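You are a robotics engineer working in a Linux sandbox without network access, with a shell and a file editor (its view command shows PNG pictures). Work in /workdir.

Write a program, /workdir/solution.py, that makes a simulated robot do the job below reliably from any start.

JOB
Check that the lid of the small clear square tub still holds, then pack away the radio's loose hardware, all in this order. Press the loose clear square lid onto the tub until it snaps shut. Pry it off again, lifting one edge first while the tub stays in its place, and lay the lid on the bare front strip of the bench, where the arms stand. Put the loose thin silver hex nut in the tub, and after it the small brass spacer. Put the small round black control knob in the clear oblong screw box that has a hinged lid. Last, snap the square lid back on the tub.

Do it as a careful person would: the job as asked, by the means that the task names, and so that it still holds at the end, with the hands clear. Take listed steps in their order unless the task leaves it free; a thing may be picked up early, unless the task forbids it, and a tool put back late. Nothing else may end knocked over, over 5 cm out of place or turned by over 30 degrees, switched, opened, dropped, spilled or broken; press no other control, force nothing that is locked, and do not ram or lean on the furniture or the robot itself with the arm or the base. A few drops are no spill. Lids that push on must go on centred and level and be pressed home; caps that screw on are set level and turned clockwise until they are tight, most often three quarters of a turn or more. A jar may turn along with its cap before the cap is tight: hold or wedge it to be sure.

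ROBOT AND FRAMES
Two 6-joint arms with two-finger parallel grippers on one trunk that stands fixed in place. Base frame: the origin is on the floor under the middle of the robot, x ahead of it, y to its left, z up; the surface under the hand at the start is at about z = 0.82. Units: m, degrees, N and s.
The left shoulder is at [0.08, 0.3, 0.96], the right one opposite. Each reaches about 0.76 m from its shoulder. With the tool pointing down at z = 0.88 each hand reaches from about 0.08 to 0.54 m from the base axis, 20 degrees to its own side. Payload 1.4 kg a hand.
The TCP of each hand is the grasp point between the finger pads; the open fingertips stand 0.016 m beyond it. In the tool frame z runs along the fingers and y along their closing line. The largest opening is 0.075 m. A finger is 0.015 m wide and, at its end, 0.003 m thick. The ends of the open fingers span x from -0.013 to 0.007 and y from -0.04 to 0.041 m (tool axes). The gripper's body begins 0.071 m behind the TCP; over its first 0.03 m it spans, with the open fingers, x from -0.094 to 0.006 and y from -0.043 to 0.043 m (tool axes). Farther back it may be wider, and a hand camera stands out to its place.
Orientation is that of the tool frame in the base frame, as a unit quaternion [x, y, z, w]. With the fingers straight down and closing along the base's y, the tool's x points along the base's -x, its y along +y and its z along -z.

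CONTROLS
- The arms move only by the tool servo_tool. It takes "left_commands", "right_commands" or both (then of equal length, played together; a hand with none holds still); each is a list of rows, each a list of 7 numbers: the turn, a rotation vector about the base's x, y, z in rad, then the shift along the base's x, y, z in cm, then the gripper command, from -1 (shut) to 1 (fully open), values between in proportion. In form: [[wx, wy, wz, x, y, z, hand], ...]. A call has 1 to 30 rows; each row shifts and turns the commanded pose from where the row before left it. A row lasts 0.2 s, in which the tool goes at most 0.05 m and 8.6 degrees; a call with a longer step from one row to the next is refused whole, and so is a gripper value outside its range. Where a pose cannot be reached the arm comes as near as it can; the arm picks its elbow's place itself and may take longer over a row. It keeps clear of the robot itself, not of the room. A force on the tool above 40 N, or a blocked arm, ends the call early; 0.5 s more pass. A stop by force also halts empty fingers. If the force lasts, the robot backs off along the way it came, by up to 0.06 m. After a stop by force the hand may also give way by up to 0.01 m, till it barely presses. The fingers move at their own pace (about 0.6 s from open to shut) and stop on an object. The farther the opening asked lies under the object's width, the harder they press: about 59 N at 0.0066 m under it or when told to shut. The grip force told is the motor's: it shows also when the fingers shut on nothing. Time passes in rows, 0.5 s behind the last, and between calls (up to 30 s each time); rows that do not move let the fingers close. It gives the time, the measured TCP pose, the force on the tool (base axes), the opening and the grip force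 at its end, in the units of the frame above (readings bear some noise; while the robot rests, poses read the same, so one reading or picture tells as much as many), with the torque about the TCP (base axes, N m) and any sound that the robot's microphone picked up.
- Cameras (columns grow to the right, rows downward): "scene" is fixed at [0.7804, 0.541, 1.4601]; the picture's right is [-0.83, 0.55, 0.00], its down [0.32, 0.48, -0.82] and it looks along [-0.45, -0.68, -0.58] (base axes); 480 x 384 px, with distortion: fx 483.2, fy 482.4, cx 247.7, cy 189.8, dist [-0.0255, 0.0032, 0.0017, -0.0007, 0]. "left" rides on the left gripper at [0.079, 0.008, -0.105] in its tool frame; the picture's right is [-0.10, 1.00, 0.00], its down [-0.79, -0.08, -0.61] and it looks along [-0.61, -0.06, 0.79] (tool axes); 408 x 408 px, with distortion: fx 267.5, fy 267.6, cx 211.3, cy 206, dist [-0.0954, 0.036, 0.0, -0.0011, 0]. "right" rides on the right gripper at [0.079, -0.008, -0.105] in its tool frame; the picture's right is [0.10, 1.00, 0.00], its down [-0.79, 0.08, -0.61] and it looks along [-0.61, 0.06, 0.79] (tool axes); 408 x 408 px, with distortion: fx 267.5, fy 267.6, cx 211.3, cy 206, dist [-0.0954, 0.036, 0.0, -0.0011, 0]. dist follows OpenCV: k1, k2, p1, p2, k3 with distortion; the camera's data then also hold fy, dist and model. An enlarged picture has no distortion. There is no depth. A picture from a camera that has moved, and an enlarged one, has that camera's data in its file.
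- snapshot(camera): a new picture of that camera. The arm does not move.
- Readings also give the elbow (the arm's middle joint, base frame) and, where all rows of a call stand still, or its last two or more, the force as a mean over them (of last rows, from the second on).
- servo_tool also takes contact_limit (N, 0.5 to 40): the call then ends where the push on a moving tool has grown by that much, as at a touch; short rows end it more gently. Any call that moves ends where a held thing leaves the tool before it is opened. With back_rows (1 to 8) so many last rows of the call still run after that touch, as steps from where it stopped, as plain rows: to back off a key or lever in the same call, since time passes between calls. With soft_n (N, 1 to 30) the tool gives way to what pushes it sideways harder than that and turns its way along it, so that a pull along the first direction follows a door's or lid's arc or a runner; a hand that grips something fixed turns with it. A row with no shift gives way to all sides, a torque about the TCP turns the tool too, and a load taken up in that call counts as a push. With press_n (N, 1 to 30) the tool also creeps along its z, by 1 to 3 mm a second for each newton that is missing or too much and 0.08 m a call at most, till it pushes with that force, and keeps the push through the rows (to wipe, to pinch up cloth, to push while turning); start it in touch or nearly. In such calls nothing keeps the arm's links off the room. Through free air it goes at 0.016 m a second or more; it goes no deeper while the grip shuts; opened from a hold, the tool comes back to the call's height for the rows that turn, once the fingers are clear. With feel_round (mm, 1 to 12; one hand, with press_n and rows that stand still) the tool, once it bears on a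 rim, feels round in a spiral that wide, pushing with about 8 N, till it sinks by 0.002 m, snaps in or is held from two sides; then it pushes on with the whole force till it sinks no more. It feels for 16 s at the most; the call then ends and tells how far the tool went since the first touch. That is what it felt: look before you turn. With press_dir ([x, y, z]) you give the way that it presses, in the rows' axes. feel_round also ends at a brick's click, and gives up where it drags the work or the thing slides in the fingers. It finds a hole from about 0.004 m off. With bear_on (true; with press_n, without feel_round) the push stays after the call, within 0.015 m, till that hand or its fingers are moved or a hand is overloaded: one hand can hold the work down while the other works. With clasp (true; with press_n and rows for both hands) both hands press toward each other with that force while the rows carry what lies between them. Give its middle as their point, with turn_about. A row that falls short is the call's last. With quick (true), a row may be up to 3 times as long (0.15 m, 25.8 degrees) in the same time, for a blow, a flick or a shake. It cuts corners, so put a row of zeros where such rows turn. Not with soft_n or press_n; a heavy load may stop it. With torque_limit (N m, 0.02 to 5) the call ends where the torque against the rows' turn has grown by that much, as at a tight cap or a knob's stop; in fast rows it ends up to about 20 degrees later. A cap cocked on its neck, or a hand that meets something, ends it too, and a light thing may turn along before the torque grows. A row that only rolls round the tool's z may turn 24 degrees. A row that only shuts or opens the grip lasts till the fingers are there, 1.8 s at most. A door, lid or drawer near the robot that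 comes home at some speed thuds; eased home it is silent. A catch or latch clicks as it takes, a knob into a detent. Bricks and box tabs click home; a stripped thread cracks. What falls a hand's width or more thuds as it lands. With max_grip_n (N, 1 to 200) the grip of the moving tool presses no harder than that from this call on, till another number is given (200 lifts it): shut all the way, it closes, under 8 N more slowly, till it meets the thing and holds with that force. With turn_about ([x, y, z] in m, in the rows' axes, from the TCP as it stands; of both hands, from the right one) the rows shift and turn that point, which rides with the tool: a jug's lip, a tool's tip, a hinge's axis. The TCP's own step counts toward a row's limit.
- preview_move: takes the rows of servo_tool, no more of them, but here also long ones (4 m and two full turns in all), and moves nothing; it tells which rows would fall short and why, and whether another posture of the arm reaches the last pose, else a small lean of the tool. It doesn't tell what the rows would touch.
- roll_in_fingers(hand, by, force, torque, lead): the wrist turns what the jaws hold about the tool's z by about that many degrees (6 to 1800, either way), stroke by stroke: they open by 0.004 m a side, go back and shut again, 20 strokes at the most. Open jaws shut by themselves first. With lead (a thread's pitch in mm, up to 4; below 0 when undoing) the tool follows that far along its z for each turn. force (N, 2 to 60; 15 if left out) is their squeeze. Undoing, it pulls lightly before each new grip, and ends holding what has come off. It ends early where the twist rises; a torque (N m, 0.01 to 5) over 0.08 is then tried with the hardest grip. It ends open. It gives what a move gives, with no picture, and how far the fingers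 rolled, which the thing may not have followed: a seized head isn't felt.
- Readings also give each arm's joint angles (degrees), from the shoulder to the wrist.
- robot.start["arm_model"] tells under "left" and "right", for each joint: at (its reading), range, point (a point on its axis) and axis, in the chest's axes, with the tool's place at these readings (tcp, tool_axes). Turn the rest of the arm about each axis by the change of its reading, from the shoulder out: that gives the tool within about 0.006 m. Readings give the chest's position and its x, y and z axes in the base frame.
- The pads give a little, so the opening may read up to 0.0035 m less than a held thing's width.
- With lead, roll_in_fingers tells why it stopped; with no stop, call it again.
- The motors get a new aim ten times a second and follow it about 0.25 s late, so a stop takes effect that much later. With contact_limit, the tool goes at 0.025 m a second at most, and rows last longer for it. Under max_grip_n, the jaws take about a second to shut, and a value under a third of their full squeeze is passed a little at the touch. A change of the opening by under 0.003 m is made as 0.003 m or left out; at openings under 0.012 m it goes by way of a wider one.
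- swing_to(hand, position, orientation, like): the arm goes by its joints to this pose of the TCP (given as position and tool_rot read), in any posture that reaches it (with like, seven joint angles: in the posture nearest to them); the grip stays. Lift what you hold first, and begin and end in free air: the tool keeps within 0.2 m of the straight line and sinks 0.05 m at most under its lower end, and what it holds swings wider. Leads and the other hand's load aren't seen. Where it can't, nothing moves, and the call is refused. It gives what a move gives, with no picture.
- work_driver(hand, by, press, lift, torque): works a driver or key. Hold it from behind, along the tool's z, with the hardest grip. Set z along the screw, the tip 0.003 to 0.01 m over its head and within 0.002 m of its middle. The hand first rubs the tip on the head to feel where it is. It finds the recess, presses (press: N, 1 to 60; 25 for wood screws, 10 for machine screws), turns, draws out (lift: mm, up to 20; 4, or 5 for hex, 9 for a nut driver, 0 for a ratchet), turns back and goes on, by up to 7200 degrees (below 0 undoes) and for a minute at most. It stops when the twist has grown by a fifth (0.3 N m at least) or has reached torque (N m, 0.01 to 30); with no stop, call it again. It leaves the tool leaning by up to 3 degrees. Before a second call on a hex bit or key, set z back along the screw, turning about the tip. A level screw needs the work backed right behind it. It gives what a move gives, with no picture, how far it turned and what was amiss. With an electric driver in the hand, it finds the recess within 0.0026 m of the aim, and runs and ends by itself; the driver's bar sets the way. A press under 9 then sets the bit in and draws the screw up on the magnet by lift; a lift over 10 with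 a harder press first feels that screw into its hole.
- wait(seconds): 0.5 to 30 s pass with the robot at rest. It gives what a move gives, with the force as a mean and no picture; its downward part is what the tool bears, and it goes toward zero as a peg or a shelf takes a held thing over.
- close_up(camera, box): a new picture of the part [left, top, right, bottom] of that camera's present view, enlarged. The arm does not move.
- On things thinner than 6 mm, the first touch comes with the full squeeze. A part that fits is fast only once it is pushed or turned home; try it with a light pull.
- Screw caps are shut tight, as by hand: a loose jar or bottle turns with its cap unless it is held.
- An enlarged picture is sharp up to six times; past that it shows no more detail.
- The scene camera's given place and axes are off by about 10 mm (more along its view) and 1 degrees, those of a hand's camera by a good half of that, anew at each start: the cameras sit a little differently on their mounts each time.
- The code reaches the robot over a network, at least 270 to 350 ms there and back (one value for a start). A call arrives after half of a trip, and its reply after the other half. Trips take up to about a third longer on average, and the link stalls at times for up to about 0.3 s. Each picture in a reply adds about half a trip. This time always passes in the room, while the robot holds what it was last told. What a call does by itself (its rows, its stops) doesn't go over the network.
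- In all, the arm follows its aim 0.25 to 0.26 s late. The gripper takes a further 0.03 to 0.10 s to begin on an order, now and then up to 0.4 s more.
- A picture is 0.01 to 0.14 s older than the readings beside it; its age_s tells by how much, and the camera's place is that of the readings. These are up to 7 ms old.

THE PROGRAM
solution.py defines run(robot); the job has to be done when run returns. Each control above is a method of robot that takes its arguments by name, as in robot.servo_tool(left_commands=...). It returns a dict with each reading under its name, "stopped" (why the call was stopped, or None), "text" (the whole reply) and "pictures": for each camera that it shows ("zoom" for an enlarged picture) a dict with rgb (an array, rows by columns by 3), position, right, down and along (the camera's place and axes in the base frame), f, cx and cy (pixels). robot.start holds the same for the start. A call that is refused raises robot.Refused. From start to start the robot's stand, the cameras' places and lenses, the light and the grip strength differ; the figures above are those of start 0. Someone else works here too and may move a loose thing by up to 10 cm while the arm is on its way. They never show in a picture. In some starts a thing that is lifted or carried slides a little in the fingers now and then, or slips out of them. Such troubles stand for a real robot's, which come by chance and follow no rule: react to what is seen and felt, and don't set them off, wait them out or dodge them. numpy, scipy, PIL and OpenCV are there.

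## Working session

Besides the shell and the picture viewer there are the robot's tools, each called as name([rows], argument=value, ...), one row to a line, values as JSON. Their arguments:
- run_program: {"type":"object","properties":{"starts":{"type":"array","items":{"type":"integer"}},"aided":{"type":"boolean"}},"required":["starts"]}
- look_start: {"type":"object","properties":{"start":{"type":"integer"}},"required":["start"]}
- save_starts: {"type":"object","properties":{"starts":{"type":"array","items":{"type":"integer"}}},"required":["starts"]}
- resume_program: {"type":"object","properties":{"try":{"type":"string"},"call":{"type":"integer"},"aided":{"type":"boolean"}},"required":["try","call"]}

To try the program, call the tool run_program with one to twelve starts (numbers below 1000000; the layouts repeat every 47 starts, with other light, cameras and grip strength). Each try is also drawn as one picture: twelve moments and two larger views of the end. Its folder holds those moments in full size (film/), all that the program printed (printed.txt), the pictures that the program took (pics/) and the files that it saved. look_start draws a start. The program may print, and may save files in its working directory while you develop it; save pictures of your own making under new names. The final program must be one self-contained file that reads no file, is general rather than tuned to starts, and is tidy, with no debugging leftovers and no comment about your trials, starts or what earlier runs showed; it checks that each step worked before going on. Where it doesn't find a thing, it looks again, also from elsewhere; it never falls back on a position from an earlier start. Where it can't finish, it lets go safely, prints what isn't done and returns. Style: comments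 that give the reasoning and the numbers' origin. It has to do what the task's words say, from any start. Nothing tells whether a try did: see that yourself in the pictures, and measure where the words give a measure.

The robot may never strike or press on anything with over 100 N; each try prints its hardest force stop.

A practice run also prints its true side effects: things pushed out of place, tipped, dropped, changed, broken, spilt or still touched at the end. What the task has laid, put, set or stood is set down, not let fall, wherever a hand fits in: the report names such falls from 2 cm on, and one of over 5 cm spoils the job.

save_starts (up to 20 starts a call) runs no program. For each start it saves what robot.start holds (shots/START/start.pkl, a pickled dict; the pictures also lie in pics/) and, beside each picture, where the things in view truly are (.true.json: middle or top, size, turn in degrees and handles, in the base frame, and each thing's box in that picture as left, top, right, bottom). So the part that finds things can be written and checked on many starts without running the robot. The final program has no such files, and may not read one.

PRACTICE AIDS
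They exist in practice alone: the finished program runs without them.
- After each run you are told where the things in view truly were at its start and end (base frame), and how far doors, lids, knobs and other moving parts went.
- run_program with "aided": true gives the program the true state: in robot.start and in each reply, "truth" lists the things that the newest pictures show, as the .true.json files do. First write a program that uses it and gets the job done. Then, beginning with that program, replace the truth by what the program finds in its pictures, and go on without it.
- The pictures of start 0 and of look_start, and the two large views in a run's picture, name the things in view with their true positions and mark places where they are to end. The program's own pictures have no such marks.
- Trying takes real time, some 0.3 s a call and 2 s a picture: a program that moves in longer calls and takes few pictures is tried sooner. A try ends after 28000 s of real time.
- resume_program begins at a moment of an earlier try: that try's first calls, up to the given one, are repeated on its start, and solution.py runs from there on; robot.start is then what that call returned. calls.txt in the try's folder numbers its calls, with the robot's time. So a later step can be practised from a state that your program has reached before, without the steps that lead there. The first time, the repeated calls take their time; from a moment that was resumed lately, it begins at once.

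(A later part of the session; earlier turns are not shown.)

```bash
cd /workdir; cat src/30_things.py src/31_parts.py src/35_room.py
```

```text
# ------------------------------------------------------------------ things in pictures

class Seen:
    """Where a thing was seen: its middle, its heading in degrees, and how clear the sight was."""

    def __init__(self, centre, yaw=0.0, score=0.0):
        self.centre, self.yaw, self.score = np.array(centre, float), yaw, score
        self.rise = np.zeros(3)

    def axes(self):
        return about("z", self.yaw)


def top_down(view, centre, half, step):
    """The view laid onto a level patch, as log brightness (so contrasts are ratios), and its grid."""
    grid = level_grid(np.asarray(centre, float), half, step)
    return np.log(view.sample(view.gray, grid) + 5), grid


class Outline:
    """A rounded rectangle that shows as a bright line (a clear rim) or as a bright face (the lid)."""

    def __init__(self, size, line):
        self.size, self.line = np.array(size), line
        self.straight = self.size - 0.014            # the corners are rounded by 5 to 7 mm

    def answer(self, profile, step):
        """How much each place along axis 0, which runs outwards, looks like this outline."""
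        reach = round((0.0015 if self.line else 0.001) / step)
        inner, outer = np.roll(profile, reach, 0), np.roll(profile, -reach, 0)
        return profile - np.maximum(inner, outer) if self.line else inner - outer

    def search(self, view, centre, half):
        """The best place in a level patch. The score, up to 1, is that of its two weakest sides."""
        step = 0.0005
        top, grid = top_down(view, centre, half + self.size.max() / 2, step)
        top, middle, best = blur(top, 0.8), (len(top) - 1) / 2, Seen(centre, 0, -1)
        for yaw in range(0, 90 if self.size[0] == self.size[1] else 180, 2):
            warp = cv2.getRotationMatrix2D((middle, middle), yaw, 1)
            turned, sides = cv2.warpAffine(top, warp, top.shape), []
            for axis, image in enumerate([turned.T, turned]):
                for sign in (1, -1):
                    # Clipped at its usual contrast, so that a glint counts for no more than an edge.
                    edge = np.clip(self.answer(cv2.blur(image[::sign], (7, 1)), step) / (0.1 if self.line else 0.16), -1, 1)
                    edge = cv2.blur(edge, (round(self.straight[1 - axis] / step), 1))
                    edge = np.roll(cv2.dilate(edge, np.ones((3, 1))), -round(self.size[axis] / 2 / step), 0)[::sign]
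                    sides.append(edge if axis else edge.T)
            pairs = [sides[i] + sides[j] for i in range(4) for j in range(i)]
            score = np.min(pairs, axis=0) / 2
            _, peak, _, place = cv2.minMaxLoc(score)
            if peak > best.score:
                pixel = cv2.invertAffineTransform(warp) @ [*place, 1]
                best = Seen(grid[0, 0] + np.r_[pixel * step, 0], yaw, peak)
        return best

    def measure(self, view, centre, axes, window):
        """Points on the outline, near where it is expected, for five pieces of each side.
        Each is (place along the side, side's normal, distance out, contrast) in the thing's plane."""
        step, found = 0.00005, []
        across = np.arange(-window - 0.0015, window + 0.0015, step)
        for normal in np.array([[1, 0], [0, 1], [-1, 0], [0, -1]]):
            along = np.array([-normal[1], normal[0]])
            out, length = abs(normal) @ self.size / 2, abs(along) @ self.straight
            run = np.linspace(-length / 2, length / 2, 200)
            flat = (out + across)[:, None, None] * normal + run[None, :, None] * along
            strip = np.log(view.sample(view.gray, centre + flat @ axes[:, :2].T) + 5)
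            profiles = cv2.GaussianBlur(strip.reshape(len(across), 5, -1).mean(axis=2), (1, 0), 0, sigmaY=5)
            if self.line:
                answers = self.answer(profiles, step)
            else:
                answers = np.roll(profiles, 10, 0) - np.roll(profiles, -10, 0)
            answers = answers[30:-30]
            for place, peak, contrast in zip(run.reshape(5, -1).mean(axis=1), answers.argmax(axis=0), answers.max(axis=0)):
                if contrast > 0.04 and 0 < peak < len(answers) - 1:
                    found.append([place, *normal, across[30 + peak], contrast])
        return np.array(found).reshape(-1, 5)

    def fit(self, view, centre, axes, level=True):
        """Fit the outline in space; its known size gives its distance. Returns its middle, its axes
        and the contrasts of those of the 20 pieces that bear the fit out."""
        for window in (0.003, 0.002, 0.0012):
            found = self.measure(view, centre, axes, window)
            if len(found) < 8:
                return centre, axes, np.zeros(0)
            place, normal, out = found[:, 0], found[:, 1:3], found[:, 3]
            points = normal * self.size / 2 + place[:, None] * normal[:, ::-1] * [-1, 1]
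            # A point that stands above the plane shows farther from the camera's foot.
            eye = (view.t - centre) @ axes
            lift = np.sum((points - eye[:2]) * normal, axis=1) / eye[2]
            A = np.c_[normal, lift, lift * points[:, 1], -lift * points[:, 0], -place]
            stay = np.r_[0.01, 0.01, 0.03, np.full(2, 1.0 if level else 0.001), 0.001]
            x = least_squares(lambda x: np.r_[A @ x - out, x * stay], np.zeros(6),
                              x_scale="jac", loss="cauchy", f_scale=0.0003).x
            centre, axes = centre + axes @ x[:3], axes @ turn(x[3:] * [not level, not level, 1])
        return centre, axes, found[np.abs(A @ x - out) < 0.0004, 4]

    def find(self, view, centre, half):
        """Search and fit. The place is put on the searched plane; `rise` tells how far above that
        plane the outline lies by its size."""
        rough = self.search(view, centre, half)
        middle, axes, pieces = self.fit(view, rough.centre, rough.axes())
        ray = middle - view.t
        seen = Seen(view.t + ray * (centre[2] - view.t[2]) / ray[2], heading(axes[:, 0]),
                    np.sqrt(max(rough.score, 0) * len(pieces) / 20))
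        seen.rise = middle - seen.centre
        return seen


TUB_HEIGHT, LID_HEIGHT, BOX_HEIGHT = 0.024, 0.0045, 0.026
TUB_RIM = Outline((0.0589, 0.0589), line=True)       # the middle of the 1 mm wall
LID_FACE = Outline((0.0618, 0.0618), line=False)     # the milky top; the skirt is 63 mm wide
BOX_RIM = Outline((0.080, 0.056), line=True)
LID_SKIRT = Outline((0.0618, 0.0618), line=True)     # the skirt's lower edge, 4 mm under the face


def find_lid(view, centre, half):
    """The lid is milky: its face is over 0.24 brighter than the bench, the tub's floor under 0.17."""
    seen = LID_FACE.find(view, centre, half)
    top, grid = top_down(view, seen.centre, 0.05, 0.0005)
    out = np.abs((grid - seen.centre) @ seen.axes()).max(axis=2)
    contrast = np.percentile(blur(top, 2)[out < 0.025], 35) - np.percentile(top[abs(out - 0.039) < 0.003], 60)
    seen.score *= np.interp(contrast, (0.1, 0.21), (0, 1))
    return seen


def fit_tilted_lid(view, centre, axes, pivot):
    """The middle and axes of the lid's face, if it is near this pose but may have slid, and tilted
    about the axis `pivot`; else None.

    Seen aslant, the lid has several parallel edges, and a fit may catch the wrong one. The right
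    fit also has the skirt's line where that belongs."""
    best, most = None, 23                            # of 40 pieces; the fingers hide some
    for slide, tilt in sorted(product(range(-6, 7, 2), range(-15, 16, 3)), key=np.linalg.norm):
        middle, face, pieces = LID_FACE.fit(view, centre + UP * slide / 1e3, turn(pivot * np.radians(tilt)) @ axes,
                                            level=False)
        support = len(pieces) + len(LID_SKIRT.measure(view, middle - face[:, 2] * 0.004, face, 0.0008))
        if support > most + 1:
            best, most = (middle, face), support
        if most >= 33:
            break
    return best


def find_nut(view, centre, half):
    """The nut shows as a bright ring, 13.6 mm across, brighter than what lies in and around it."""
    step = 0.0003
    top, grid = top_down(view, centre, half + 0.01, step)
    top, sectors = blur(top, 1.2), []
    for angle in np.radians(np.arange(0, 360, 15)):
        inner, ring, outer = (np.roll(top, np.round(-radius / step * np.array([np.sin(angle), np.cos(angle)]))
                                      .astype(int), (0, 1)) for radius in (0.005, 0.0068, 0.009))
        sectors.append(np.clip((ring - np.maximum(inner, outer)) / 0.1, -1, 1))
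    _, score, _, place = cv2.minMaxLoc(blur(np.mean(sectors, axis=0), 1))
    centre = grid[place[1], place[0]]
    # Along a circle through its six corners, the brightness rises and falls six times.
    angles = np.radians(np.arange(360))
    circles = np.array([0.0072, 0.0075, 0.0078])[:, None, None] * np.c_[np.cos(angles), np.sin(angles), 0 * angles]
    corner = np.angle(view.sample(view.gray, centre + circles).mean(axis=0) @ np.exp(6j * angles)) / 6
    return Seen(centre, np.degrees(corner), score)


def blobs(mask, grid, areas):
    """The convex outlines (x, y in m) of a mask's patches that have an area in the given range."""
    step = grid[0, 1, 0] - grid[0, 0, 0]
    contours, _ = cv2.findContours(mask.astype(np.uint8), cv2.RETR_EXTERNAL, cv2.CHAIN_APPROX_SIMPLE)
    return [(grid[0, 0, :2] + cv2.convexHull(contour)[:, 0] * step).astype(np.float32)
            for contour in contours if areas[0] < cv2.contourArea(contour) * step ** 2 < areas[1]]


def overlap(a, b):
    """The share of two convex outlines' joint area that both cover."""
    both = cv2.intersectConvexConvex(np.float32(a * 1e3), np.float32(b * 1e3))[0] * 1e-6
    return both / (cv2.contourArea(a) + cv2.contourArea(b) - both)


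def cylinder_outline(view, centre, axis, length, radius):
    """The outline that a cylinder has in a view, laid onto the level plane through its middle."""
    across = np.linalg.svd(np.array([axis]))[2][1:]
    angles = np.radians(np.arange(0, 360, 20))
    ring = radius * np.c_[np.cos(angles), np.sin(angles)] @ across
    rays = centre - view.t + np.r_[ring + axis * length / 2, ring - axis * length / 2]
    return cv2.convexHull(np.float32((view.t + rays * (centre[2] - view.t[2]) / rays[:, 2:])[:, :2]))[:, 0]


def best_cylinder(view, outlines, height, length, radius, upright):
    """The outline that is most like a cylinder's; its score is the overlap."""
    best = Seen(np.zeros(3))
    for outline in outlines:
        middle, sides, yaw = cv2.minAreaRect(outline * 1e3)
        centre = np.array([middle[0] / 1e3, middle[1] / 1e3, height])
        for yaw in [0] if upright else (yaw + 90 * (sides[1] > sides[0]) + np.arange(-12, 13, 3)):
            axis = UP if upright else about("z", yaw)[:, 0]
            score = overlap(outline, cylinder_outline(view, centre, axis, length, radius))
            if score > best.score:
                best = Seen(centre, yaw, score)
    return best


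def find_spacer(view, centre, half):
    """The spacer is a rod, 20 by 6 mm, far yellower than the bench in any light."""
    grid = level_grid(centre, half + 0.012, 0.0003)
    red, green, blue = np.log(blur(view.sample(view.rgb, grid), 1) + 5).transpose(2, 0, 1)
    yellow = (red + green) / 2 - blue
    yellow -= np.median(yellow[blue > np.log(6)]) if blue.max() > np.log(6) else 0
    return best_cylinder(view, blobs(yellow > 0.3, grid, (6e-5, 4e-4)), centre[2], 0.02, 0.003, upright=False)


def find_knob(view, centre, half):
    """The knob is a drum, 17 mm wide and 14 mm high, under half as bright as the bench about it."""
    top, grid = top_down(view, centre, half + 0.03, 0.0005)
    around = cv2.medianBlur(np.uint8(top * 40), 121) / 40
    return best_cylinder(view, blobs(blur(top, 1) < around - 0.55, grid, (1.8e-4, 1.2e-3)),
                         centre[2], 0.014, 0.0085, upright=True)


def box_distance(points, centre, half, axes):
    """How far points lie outside a box; below 0 inside."""
    out = np.abs((points - centre) @ axes) - half
    return np.linalg.norm(np.maximum(out, 0), axis=-1) + np.minimum(out.max(axis=-1), 0)


class Thing:
    """A thing of the job: its size, how it is found and gripped, and where it was last seen."""

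    def __init__(self, name, size, level, finder, sure, grips=()):
        self.name, self.size = name, np.array(size)
        self.level = BENCH + level                   # the height at which the finder sees it
        self.finder, self.sure = finder, sure        # `sure` is a score that clutter does not reach
        self.grips = grips                           # (heading of the hand against its own, width)
        self.seen = None

    @property
    def foot(self):
        return np.r_[self.seen.centre[:2], BENCH]

    def spot(self, view, centre=None, half=0.13):
        """What looks most like it in a view, about `centre` or in all of it."""
        centre = view.ground(self.level) if centre is None else centre
        return self.finder(view, np.r_[centre[:2], self.level], half)

    def accept(self, seen):
        if seen.score >= self.sure:
            self.seen = seen
        return seen.score >= self.sure

    def distance(self, points):
        return box_distance(points, self.foot + UP * self.size[2] / 2, self.size / 2, self.seen.axes())

    def holds(self, point):
        """Whether a point lies within its walls, seen from above."""
        return self.distance(np.r_[point[:2], BENCH + self.size[2] / 2]) < -0.002


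# ------------------------------------------------------------------ room to move

def hand_points(gap):
    """Points on the gripper's surface, in tool axes, as measured in pictures of it."""
    points = []
    # A finger is a wedge that widens by 43 degrees towards -x and thickens by 18 degrees.
    for back in np.arange(0, 0.081, 0.004):
        points += product(np.linspace(-min(TIP_HALF + 0.93 * back, 0.08), TIP_HALF, 3),
                          np.outer([-1, 1], gap / 2 + np.array([0, 0.002 + 0.3 * back])).ravel(), [TIP - back])
    wide = max(0.045, gap / 2 + 0.033)               # the open fingers' carriages stand out of the body
    points += product(np.linspace(-0.094, 0.006, 6), np.linspace(-wide, wide, 7), (-0.064, -0.087))
    points += product((0.072, 0.1), (-0.022, 0, 0.022), (-0.101, -0.129))                   # the camera
    points += [(-0.044 + 0.03 * np.cos(a), 0.03 * np.sin(a), z)                             # the wrist
               for a, z in product(np.arange(0, 6, 0.5), (-0.11, -0.15, -0.19))]
    return np.array(points)


def pinch(point, R):
    """The TCP at which the fingertips reach down to `point` and take what lies there between them.
    A leaning hand has one corner of its tips lowest, and grips near that corner."""
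    lowest = min((R @ [side * TIP_HALF, 0, TIP])[2] for side in (-1, 1))
    middle = R @ [np.clip(-R[2, 0] * 0.008, -0.004, 0.004), 0, TIP]
    return point - [middle[0], middle[1], lowest]


def open_ground(view):
    """1 where a view shows bench or mat: the largest patch that is not dark, green or glaring."""
    red, green, blue = np.log(blur(view.rgb, 1) + 5).transpose(2, 0, 1)
    light, green = (red + green + blue) / 3, green - (red + blue) / 2
    light -= np.percentile(light, 70)
    ground = (light > -0.65) & (blur(light, 2) < 0.3) & (green < np.median(green) + 0.08)
    ground = cv2.morphologyEx(ground.astype(np.uint8), cv2.MORPH_OPEN, np.ones((5, 5)))
    _, labels, stats, _ = cv2.connectedComponentsWithStats(ground, connectivity=4)
    return np.float32(labels == 1 + np.argmax(stats[1:, cv2.CC_STAT_AREA]))


class Clutter:
    """The radio and the other dark things on the bench. Space is free where any view sees through
    it to open ground; the rest counts as filled, up to the radio's height."""
    CELL, HEIGHT = 0.003, 0.048
    CORNER = np.array([0.3, -0.45, BENCH])           # the arms' own plinth lies nearer than this

    def __init__(self, views, loose):
        cells = np.stack(np.meshgrid(np.arange(200), np.arange(300), np.arange(32), indexing="ij"), -1)
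        points = self.CORNER + cells * self.CELL
        filled = points[..., 2] < BENCH + self.HEIGHT + 1e-6
        for view in views:
            filled &= view.sample(open_ground(view), points.reshape(200, -1, 3)).reshape(filled.shape) < 0.5
        for thing in loose:                          # these may move, so they are kept track of apart
            filled &= thing.distance(points) > 0.012
        filled = np.logical_or.accumulate(filled[..., ::-1], axis=2)[..., ::-1]
        self.field = (ndimage.distance_transform_edt(~filled) - ndimage.distance_transform_edt(filled)) * self.CELL

    def distance(self, points):
        cells = np.moveaxis((points - self.CORNER) / self.CELL, -1, 0)
        return ndimage.map_coordinates(self.field, cells, order=1, mode="nearest")


def plan_drop(arm, knob, box, clutter):
    """The joint angles that hold the knob (a point in tool axes) lowest over the box's floor, with
    the hand clear of all else, and the fall that is left then; None and no end if there are none.

    The box stands at the very end of the arm's reach, behind the radio, so this is searched for
    among all postures."""
    hand, axes = hand_points(0.027), box.seen.axes()
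    far = np.sign(axes[0, 1])                        # its lid stands open along the far side
    (long, wide, high), thin = box.size / 2, 0.001
    walls = [([side * long, 0, high], [thin, wide, high]) for side in (-1, 1)]
    walls += [([0, side * wide, high], [long, thin, high]) for side in (-1, 1)]
    # The shoulder lowers the hand on an arc, which passes 4 mm nearer to that lid than it ends.
    walls += [([0, far * (wide + 0.01), 0.056], [long, 0.01, 0.03])]
    pan = np.radians(heading(box.foot - arm.chain.points[0])) * np.sign(arm.chain.axes[0, 2])
    error = arm.error(np.r_[pan, np.radians([80, 30, 15, 90, 0])])

    def judge(postures):
        p, R = arm.chain.many(postures.T)
        p, R = p + error[:3], turn(error[3:]) @ R
        points, middle = hand @ R.transpose(0, 2, 1) + p[:, None], p + R @ knob
        inside = box.size[:2] / 2 - 0.0105 - np.abs((middle - box.foot) @ axes)[:, :2]    # wall and knob
        local = (points - box.foot) @ axes
        gaps = [box_distance(local, *wall, np.eye(3)).min(axis=1) for wall in walls]
        gaps += [clutter.distance(points).min(axis=1), points[..., 2].min(axis=1) - BENCH - 0.002]
        # With the closing line steeper than 35 degrees, the knob could stay on the lower finger.
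        short = np.c_[0.004 - np.transpose(gaps), 0.006 - inside, (np.abs(R[:, 2, 1]) - 0.57) * 0.1]
        fall = middle[:, 2] - BENCH - 0.011
        # Out here the hand may be 5 mm from where it is reckoned, so more room is worth some fall.
        spare = np.minimum(inside.min(axis=1), 0.015) / 3 + np.minimum(np.min(gaps, axis=0), 0.008)
        return np.maximum(fall, 0.015) + 2 * np.maximum(fall - 0.04, 0) - spare, np.maximum(short, 0).sum(axis=1), fall

    # Nearer to straight than 26 degrees, the elbow no longer changes the reach.
    bounds = np.c_[np.r_[pan - 0.3, np.radians([45, 26, -40, 40])], np.r_[pan + 0.3, np.radians([105, 90, 70, 140])]]
    rolls = np.linspace(arm.chain.low[5] + 0.1, arm.chain.high[5] - 0.1, 4)
    found = [differential_evolution(lambda q: np.dot([1, 8, 0], judge(q)), [*bounds, roll], vectorized=True,
                                    updating="deferred", popsize=10, maxiter=150, polish=False, seed=0, tol=0.002)
             for roll in zip(rolls, rolls[1:])]
    q = min(found, key=lambda result: result.fun).x
    _, short, fall = judge(q[:, None])
    return (q, fall[0]) if short[0] < 0.002 else (None, np.inf)
```

```bash
cd /workdir; sed -n 1,330p src/40_job.py
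```

```text
# ------------------------------------------------------------------ the job

# Where the left hand looks from (x, y, lean), 0.13 m over the bench; the right hand mirrors them.
# Together they see all that the hands can reach, and each shares speckle with its neighbours.
LOOKOUTS = [(0.36, 0.28, 0), (0.29, 0.27, 0), (0.29, 0.10, 0), (0.40, 0.10, 10), (0.48, 0.11, 22), (0.47, 0.27, 15)]
HOVER = 0.045                # of the fingertips over the bench: above the tub, with the bench in clear view
SHUT_HEIGHT = 0.0252         # of the tub with its lid snapped on; a loose lid lies 3 mm higher
TRIES = 4                    # of each step


def lookouts(arm):
    return [(np.array([x, y * arm.side, 0.95]), tool_axes(0, lean)) for x, y, lean in LOOKOUTS]


def hover(point, R, height=HOVER):
    """A TCP over a point, and a little past it so that the fingers do not hide what lies there."""
    return pinch(point + UP * height + np.cross(R[:, 1], UP) * 0.015, R)


def pry_grips(shut, along, edge):
    """The poses of the hand that lifts the lid's edge towards `edge`, and of the one that holds the tub.

    They come from the two ends of `along`, leaning 45 degrees, which leaves 9 mm between their
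    bodies. The lifter's tips end 2 mm under the lid's skirt. The lid overhangs the tub, so the holder
    is rolled by 14 degrees: one pad takes the wall low down under the edge that is to rise, the
    other the opposite side at the lid's height, 8 mm from its tip."""
    corner = np.array([TIP_HALF, 0, TIP])
    lifter = tool_axes(heading(-along), 45)
    holder = turn(np.cross(UP, edge) * np.radians(14)) @ tool_axes(heading(along), 45)
    low, high = edge * 0.03 + UP * 0.0025, -edge * 0.0315 + UP * 0.0245
    middle = low - holder[:, 1] * ((low - high) @ holder[:, 1]) / 2
    return ((shut.foot + along * 0.021 + UP * 0.0185 - lifter @ corner, lifter),
            (shut.foot - along * 0.016 + middle - holder @ corner, holder))


class Load:
    """A thing in a hand: where its foot is and how it is turned, in tool axes."""

    def __init__(self, thing, arm, foot, axes):
        p, R = arm.pose()
        self.thing, self.foot, self.axes = thing, R.T @ (foot - p), R.T @ axes

    def pose_for(self, foot, yaw):
        """The tool's pose that has the thing level at this place."""
        R = about("z", yaw) @ self.axes.T
        return foot - R @ self.foot, R

    def points(self):
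        return self.foot + np.array(list(product((-0.5, 0, 0.5), (-0.5, 0, 0.5), [0]))) * self.thing.size @ self.axes.T


class Job:
    def __init__(self, link):
        self.link, self.bench = link, BenchMap()
        self.arms = [Arm(name, link, self.bench) for name in ("left", "right")]
        self.parked = {arm: False for arm in self.arms}
        square = range(0, 360, 90)
        self.tub = Thing("tub", (0.06, 0.06, TUB_HEIGHT), TUB_HEIGHT, TUB_RIM.find, 0.55)
        self.shut = Thing("shut tub", (0.063, 0.063, SHUT_HEIGHT), SHUT_HEIGHT, find_lid, 0.65)
        self.lid = Thing("lid", (0.063, 0.063, LID_HEIGHT), LID_HEIGHT, find_lid, 0.8, [(a, 0.063) for a in square])
        self.nut = Thing("nut", (0.016, 0.016, 0.002), 0.002, find_nut, 0.6, [(a, 0.014) for a in range(0, 360, 60)])
        self.spacer = Thing("spacer", (0.02, 0.006, 0.006), 0.003, find_spacer, 0.76,
                            [(a, 0.02 if a % 180 else 0.006) for a in square])
        self.knob = Thing("knob", (0.017, 0.017, 0.014), 0.007, find_knob, 0.78, [(a, 0.017) for a in range(0, 360, 20)])
        self.box = Thing("screw box", (0.081, 0.057, BOX_HEIGHT), BOX_HEIGHT, BOX_RIM.find, 0.5)
        self.loose = [self.tub, self.lid, self.nut, self.spacer, self.knob]
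        self.clutter = self.scene = self.front = None
        self.taken = []                              # places on the tub's floor, in its own axes

    @property
    def snapped(self):
        """The lid is heard to snap as it goes home, and to pop as it comes off."""
        return self.link.heard.rfind("snap") > self.link.heard.rfind("pop")

    # ---- looking

    def survey(self):
        """Map the bench, learn how the arms' readings err, and find everything."""
        shots = []
        for arm in self.arms:
            arm.grip(OPEN)
            for number, pose in enumerate(lookouts(arm)):
                self.go(arm, arm.reach(*pose))
                if number == 0:
                    arm.calibrate_camera()
                shots.append((arm, pose, arm.snapshot(), arm.joints(), *arm.read()))
            self.park(arm)
        views = [shot[2] for shot in shots]
        self.bench.build(views)
        shots = [shot for shot in shots if any(frame.view is shot[2] for frame in self.bench.frames)]
        views = [shot[2] for shot in shots]

        # The map's scale comes from the readings, to 1.5 %. The tub's size in a sharp picture mends it.
        seen, (arm, pose, *_) = max(((self.tub.spot(shot[2]), shot) for shot in shots), key=lambda pair: pair[0].score)
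        self.learn_from(shots)
        self.go(arm, arm.reach(*pose))
        view = arm.look()
        seen = self.tub.spot(arm.zoom(view, seen.centre, 0.05), seen.centre, 0.01)
        if view.located and seen.score > 0.8:
            self.bench.rescale(1 - seen.rise[2] / (view.t[2] - seen.centre[2]), np.r_[seen.centre[:2], BENCH])
            self.learn_from(shots)
        self.park(arm)

        self.locate_scene_camera()
        for thing in self.loose:
            if not thing.accept(max((thing.spot(view) for view in views), key=lambda seen: seen.score)):
                self.find(thing)
        behind = [self.scene_view([0.7, y, BENCH]) for y in (0, -0.18, 0.18)]
        if not self.box.accept(max((self.box.spot(view) for view in behind), key=lambda seen: seen.score)):
            self.find(self.box)
        self.clutter = Clutter(views + behind + [self.scene], self.loose)
        self.front = np.percentile(self.bench.shared[:, 0], 0.5)

    def learn_from(self, shots):
        for arm in self.arms:
            arm.errors = []
        for arm, _, *sight in shots:
            arm.learn(*sight)

    def locate_scene_camera(self):
        self.scene = View(self.link.call("snapshot", camera="scene")["pictures"]["scene"])
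        for y in (0, -0.12, 0.12):
            view = zoom(self.link, "scene", self.scene, np.array([0.45, y, BENCH]), 0.1)
            if self.bench.locate(view):
                self.scene.R, self.scene.t = view.R, view.t
                return

    def scene_view(self, centre, radius=0.13):
        return zoom(self.link, "scene", self.scene, np.array(centre), radius)

    def watch(self, arm, thing):
        """Look for a thing with a hand's camera: closely where it was, else all over the picture."""
        view = arm.look()
        if thing.seen:
            close = arm.zoom(view, thing.seen.centre, thing.size[0] * 0.65 + 0.015)
            if thing.accept(thing.spot(close, thing.seen.centre, 0.015)):
                if not view.located:                 # then its size tells the camera's height
                    arm.rest[:3] -= thing.seen.rise
                return True
        return thing.accept(thing.spot(view))

    def find(self, thing):
        """Look for a thing with the scene camera: where it was, then all over the bench with the arms
        out of the way. Then from the lookouts, and from beside them, since the fingers hide much."""
        last = thing.foot if thing.seen else np.array([0.42, 0, BENCH])
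        for centre in [last, last, *np.array(list(product((0.36, 0.56), (0, -0.2, 0.2), [BENCH])))]:
            if thing.accept(thing.spot(self.scene_view(centre), centre)):
                return
            for arm in self.arms:
                self.park(arm)
        places = [(arm, p, R) for arm in self.arms for p, R in lookouts(arm)]
        places.sort(key=lambda place: np.linalg.norm(place[1] - last))
        for shift, (arm, p, R) in product((0, 0.04), places):
            self.travel(arm, arm.reach(p + [shift, -shift * arm.side, 0], R))
            if self.watch(arm, thing):
                return
        raise Failed(f"the {thing.name} is nowhere to be seen")

    def still_there(self, arm, thing):
        """Look at a thing from above it; if it has gone elsewhere, find it, and say no."""
        before = thing.seen
        if not self.watch(arm, thing):
            self.find(thing)
            return False
        return np.linalg.norm(thing.seen.centre - before.centre) < 0.012

    # ---- moving

    def clearance(self, points, skip=()):
        held = [arm.load.thing for arm in self.arms if arm.load]
        distances = [thing.distance(points) for thing in self.loose if thing.seen and thing not in [*skip, *held]]
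        return np.min(distances + [self.clutter.distance(points) if self.clutter else points[:, 2] - BENCH - 0.05])

    def rate(self, arm, p, R, gap, skip=()):
        """How good a pose is for work: up to 1 each for room in the joints and about the hand."""
        room = arm.room(p, R)
        if room > 2:
            room = min(room, arm.room(hover(p, R), R))
        if room <= 2:
            return -np.inf
        return min(room / 20, 1) + min(self.clearance(hand_points(gap) @ R.T + p, skip) / 0.012, 1)

    def go(self, arm, goal):
        self.parked[arm] = False
        arm.drive(goal, pace=0.03)

    def travel(self, arm, goal, alone=True):
        """Go up, across at the lowest height that clears everything, and down to a posture."""
        for other in self.arms:
            if alone and other is not arm:
                self.park(other)
        body = np.r_[hand_points(arm.gap()), arm.load.points() if arm.load else np.zeros((0, 3))]

        def body_at(q):
            p, R = arm.pose_at(q)
            return p + body @ R.T

        ends = arm.joints(), goal
        for height in (0.035, 0.05, 0.07, 0.1):
            rises = [max(0, BENCH + height - body_at(q)[:, 2].min()) for q in ends]
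            over = [arm.raised(q, rise) for q, rise in zip(ends, rises)]
            swept = np.concatenate([body_at(q) for q in np.linspace(*over, 15)])
            if min(self.clearance(swept), swept[:, 2].min() - BENCH - 0.01) > 0.01:
                break
        if rises[0] > 0.001:
            arm.drive(over[0], pace=0.015)
        self.go(arm, over[1])
        if rises[1] > 0.001:
            arm.drive(goal, pace=0.015)
        self.check_load(arm)

    def park(self, arm):
        """Out of the other arm's way and out of the scene camera's sight of the work."""
        if not self.parked[arm]:
            self.travel(arm, arm.reach(np.array([0.3, 0.36 * arm.side, 0.95]), tool_axes()), alone=False)
            self.parked[arm] = True

    # ---- holding

    def check_load(self, arm):
        if arm.load and arm.gap() < arm.load.thing.size[1] * 0.9 - 0.003:
            raise Failed(f"the {arm.load.thing.name} has slipped out of the fingers")

    def release(self, arm, opening):
        """Open the fingers; the thing is then taken to lie under them."""
        if arm.load:
            p, R = arm.pose()
            thing, place = arm.load.thing, p + R @ arm.load.foot
            thing.seen = Seen([*place[:2], thing.level], heading(R @ arm.load.axes[:, 0]))
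        arm.load = None
        arm.grip(min(opening, OPEN))

    def choose_grip(self, thing, leans, goals):
        """The arm, the hand's axes and the width that serve best both here and at one of the goals."""
        options = []
        for arm, lean in product(self.arms, leans):
            there = goals(arm, lean)
            for angle, width in thing.grips if there > -np.inf else ():
                R = tool_axes(thing.seen.yaw + angle, lean)
                here = self.rate(arm, pinch(thing.foot, R), R, min(width + 0.014, OPEN), [thing])
                # Among equals: the lean named first, the narrower grip, the nearer arm.
                liking = -0.005 * abs(lean - leans[0]) - 5 * width + 0.3 * arm.side * thing.foot[1]
                options.append((here + there + liking, arm, angle, lean, width))
        if not options or max(option[0] for option in options) == -np.inf:
            raise Failed(f"no hand can take the {thing.name} and bring it to its place")
        return max(options, key=lambda option: option[0])[1:]

    def pick(self, thing, leans, goals, above=-0.005, force=20):
        """Take a thing from the bench with the fingertips this far above it. A command below the bench
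        presses them on it with 2 N or so, which a flat thing needs. Returns the arm."""
        for _ in range(TRIES):
            arm, angle, lean, width = self.choose_grip(thing, leans, goals)
            yaw = thing.seen.yaw + angle
            arm.grip(OPEN)
            R = tool_axes(yaw, lean)
            self.travel(arm, arm.reach(hover(thing.foot, R), R))
            if self.still_there(arm, thing):
                break
        else:
            raise Failed(f"the {thing.name} cannot be made out from close by")
        if self.tub.holds(thing.foot):
            raise Failed(f"the {thing.name} lies in the tub")
        R = tool_axes(nearest_angle(thing.seen.yaw, yaw, 360 / len(thing.grips)), lean)
        arm.grip(min(width + 0.014, OPEN))
        near = pinch(thing.foot + UP * max(above, 0.004), R)
        arm.move(near + UP * 0.015, R)
        arm.move(near, R, pace=0.006)
        arm.settle(near, R, flat=0.001, degrees=0.7)
        if np.linalg.norm(arm.miss(near, R)[:3]) > 0.004:
            raise Failed(f"something keeps the fingers from the {thing.name}")
        if above < 0:
            arm.move(pinch(thing.foot + UP * above, R), R, pace=0.003, touching=True)
        arm.grip(0.0, max_grip_n=force)
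        if not width - 0.0035 < arm.gap() < width + 0.004:
            raise Failed(f"the fingers have not caught the {thing.name}")
        arm.load = Load(thing, arm, thing.foot, thing.seen.axes())
        arm.load.foot[1] = 0                         # the closing fingers centre it
        return arm

    def lay_down(self, arm):
        """Lay what a hand holds on a free place of the bench's bare front strip."""
        load, (here, axes) = arm.load, arm.pose()
        yaw, options = heading(axes @ load.axes[:, 0]), []
        for back, y, swing in product((0.085, 0.11), np.arange(-0.24, 0.25, 0.04), (0, -20, 20)):
            foot = np.array([self.front + back, y, BENCH])
            p, R = load.pose_for(foot + UP * 0.001, yaw + swing)
            p = p + UP * max(0, pinch(foot + UP * 0.001, R)[2] - p[2])       # the tips may stand out below it
            # 0.08 m from all else leaves room for the open fingers, and for two hands at the tub.
            free = min(self.clearance(np.array([foot + UP * 0.002])) / 0.08, 1)
            score = self.rate(arm, p, R, OPEN) + 2 * free - np.linalg.norm(p - here) - 8 * back - 0.003 * abs(swing)
            options.append((score, p, R))
        _, p, R = max(options, key=lambda option: option[0])
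        self.travel(arm, arm.reach(p + UP * 0.015, R))
        arm.look()
        arm.move(p, R, pace=0.005, touching=True)
        self.release(arm, arm.gap() + 0.012)
        arm.move(p + UP * HOVER, R)

    def let_go(self):
        """Bring both hands to rest, empty and clear of everything, from whatever they were doing."""
        for arm in self.arms:
            if arm.wound.any():
                play({arm: arm.unwinding()})
            if arm.load and arm.load.thing is self.lid and self.snapped:
                self.release(arm, OPEN)
            elif arm.load and arm.gap() < arm.load.thing.size[1] * 0.9 - 0.003:
                self.release(arm, 0.012)
            elif not arm.load and arm.opening == 0:
                arm.grip(min(arm.gap() + 0.012, OPEN))
        for arm in sorted(self.arms, key=lambda arm: bool(arm.load)):
            if arm.load:
                self.lay_down(arm)
            self.park(arm)
            arm.grip(OPEN)

    # ---- the steps

    def lid_rating(self, arm, lean):
        """How well a hand at this lean could bring the lid to the tub."""
        point = self.tub.foot + UP * TUB_HEIGHT
        return max(self.rate(arm, pinch(point, R), R, OPEN, [self.tub])
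                   for R in (tool_axes(self.tub.seen.yaw + yaw, lean) for yaw in range(0, 360, 90)))

    def way_into_tub(self, arm, lean):
        """The best rating, and the hand's axes, for reaching into the tub. Square to its walls, the
        fingers have most room."""
        options = []
        for yaw in range(0, 360, 15):
```

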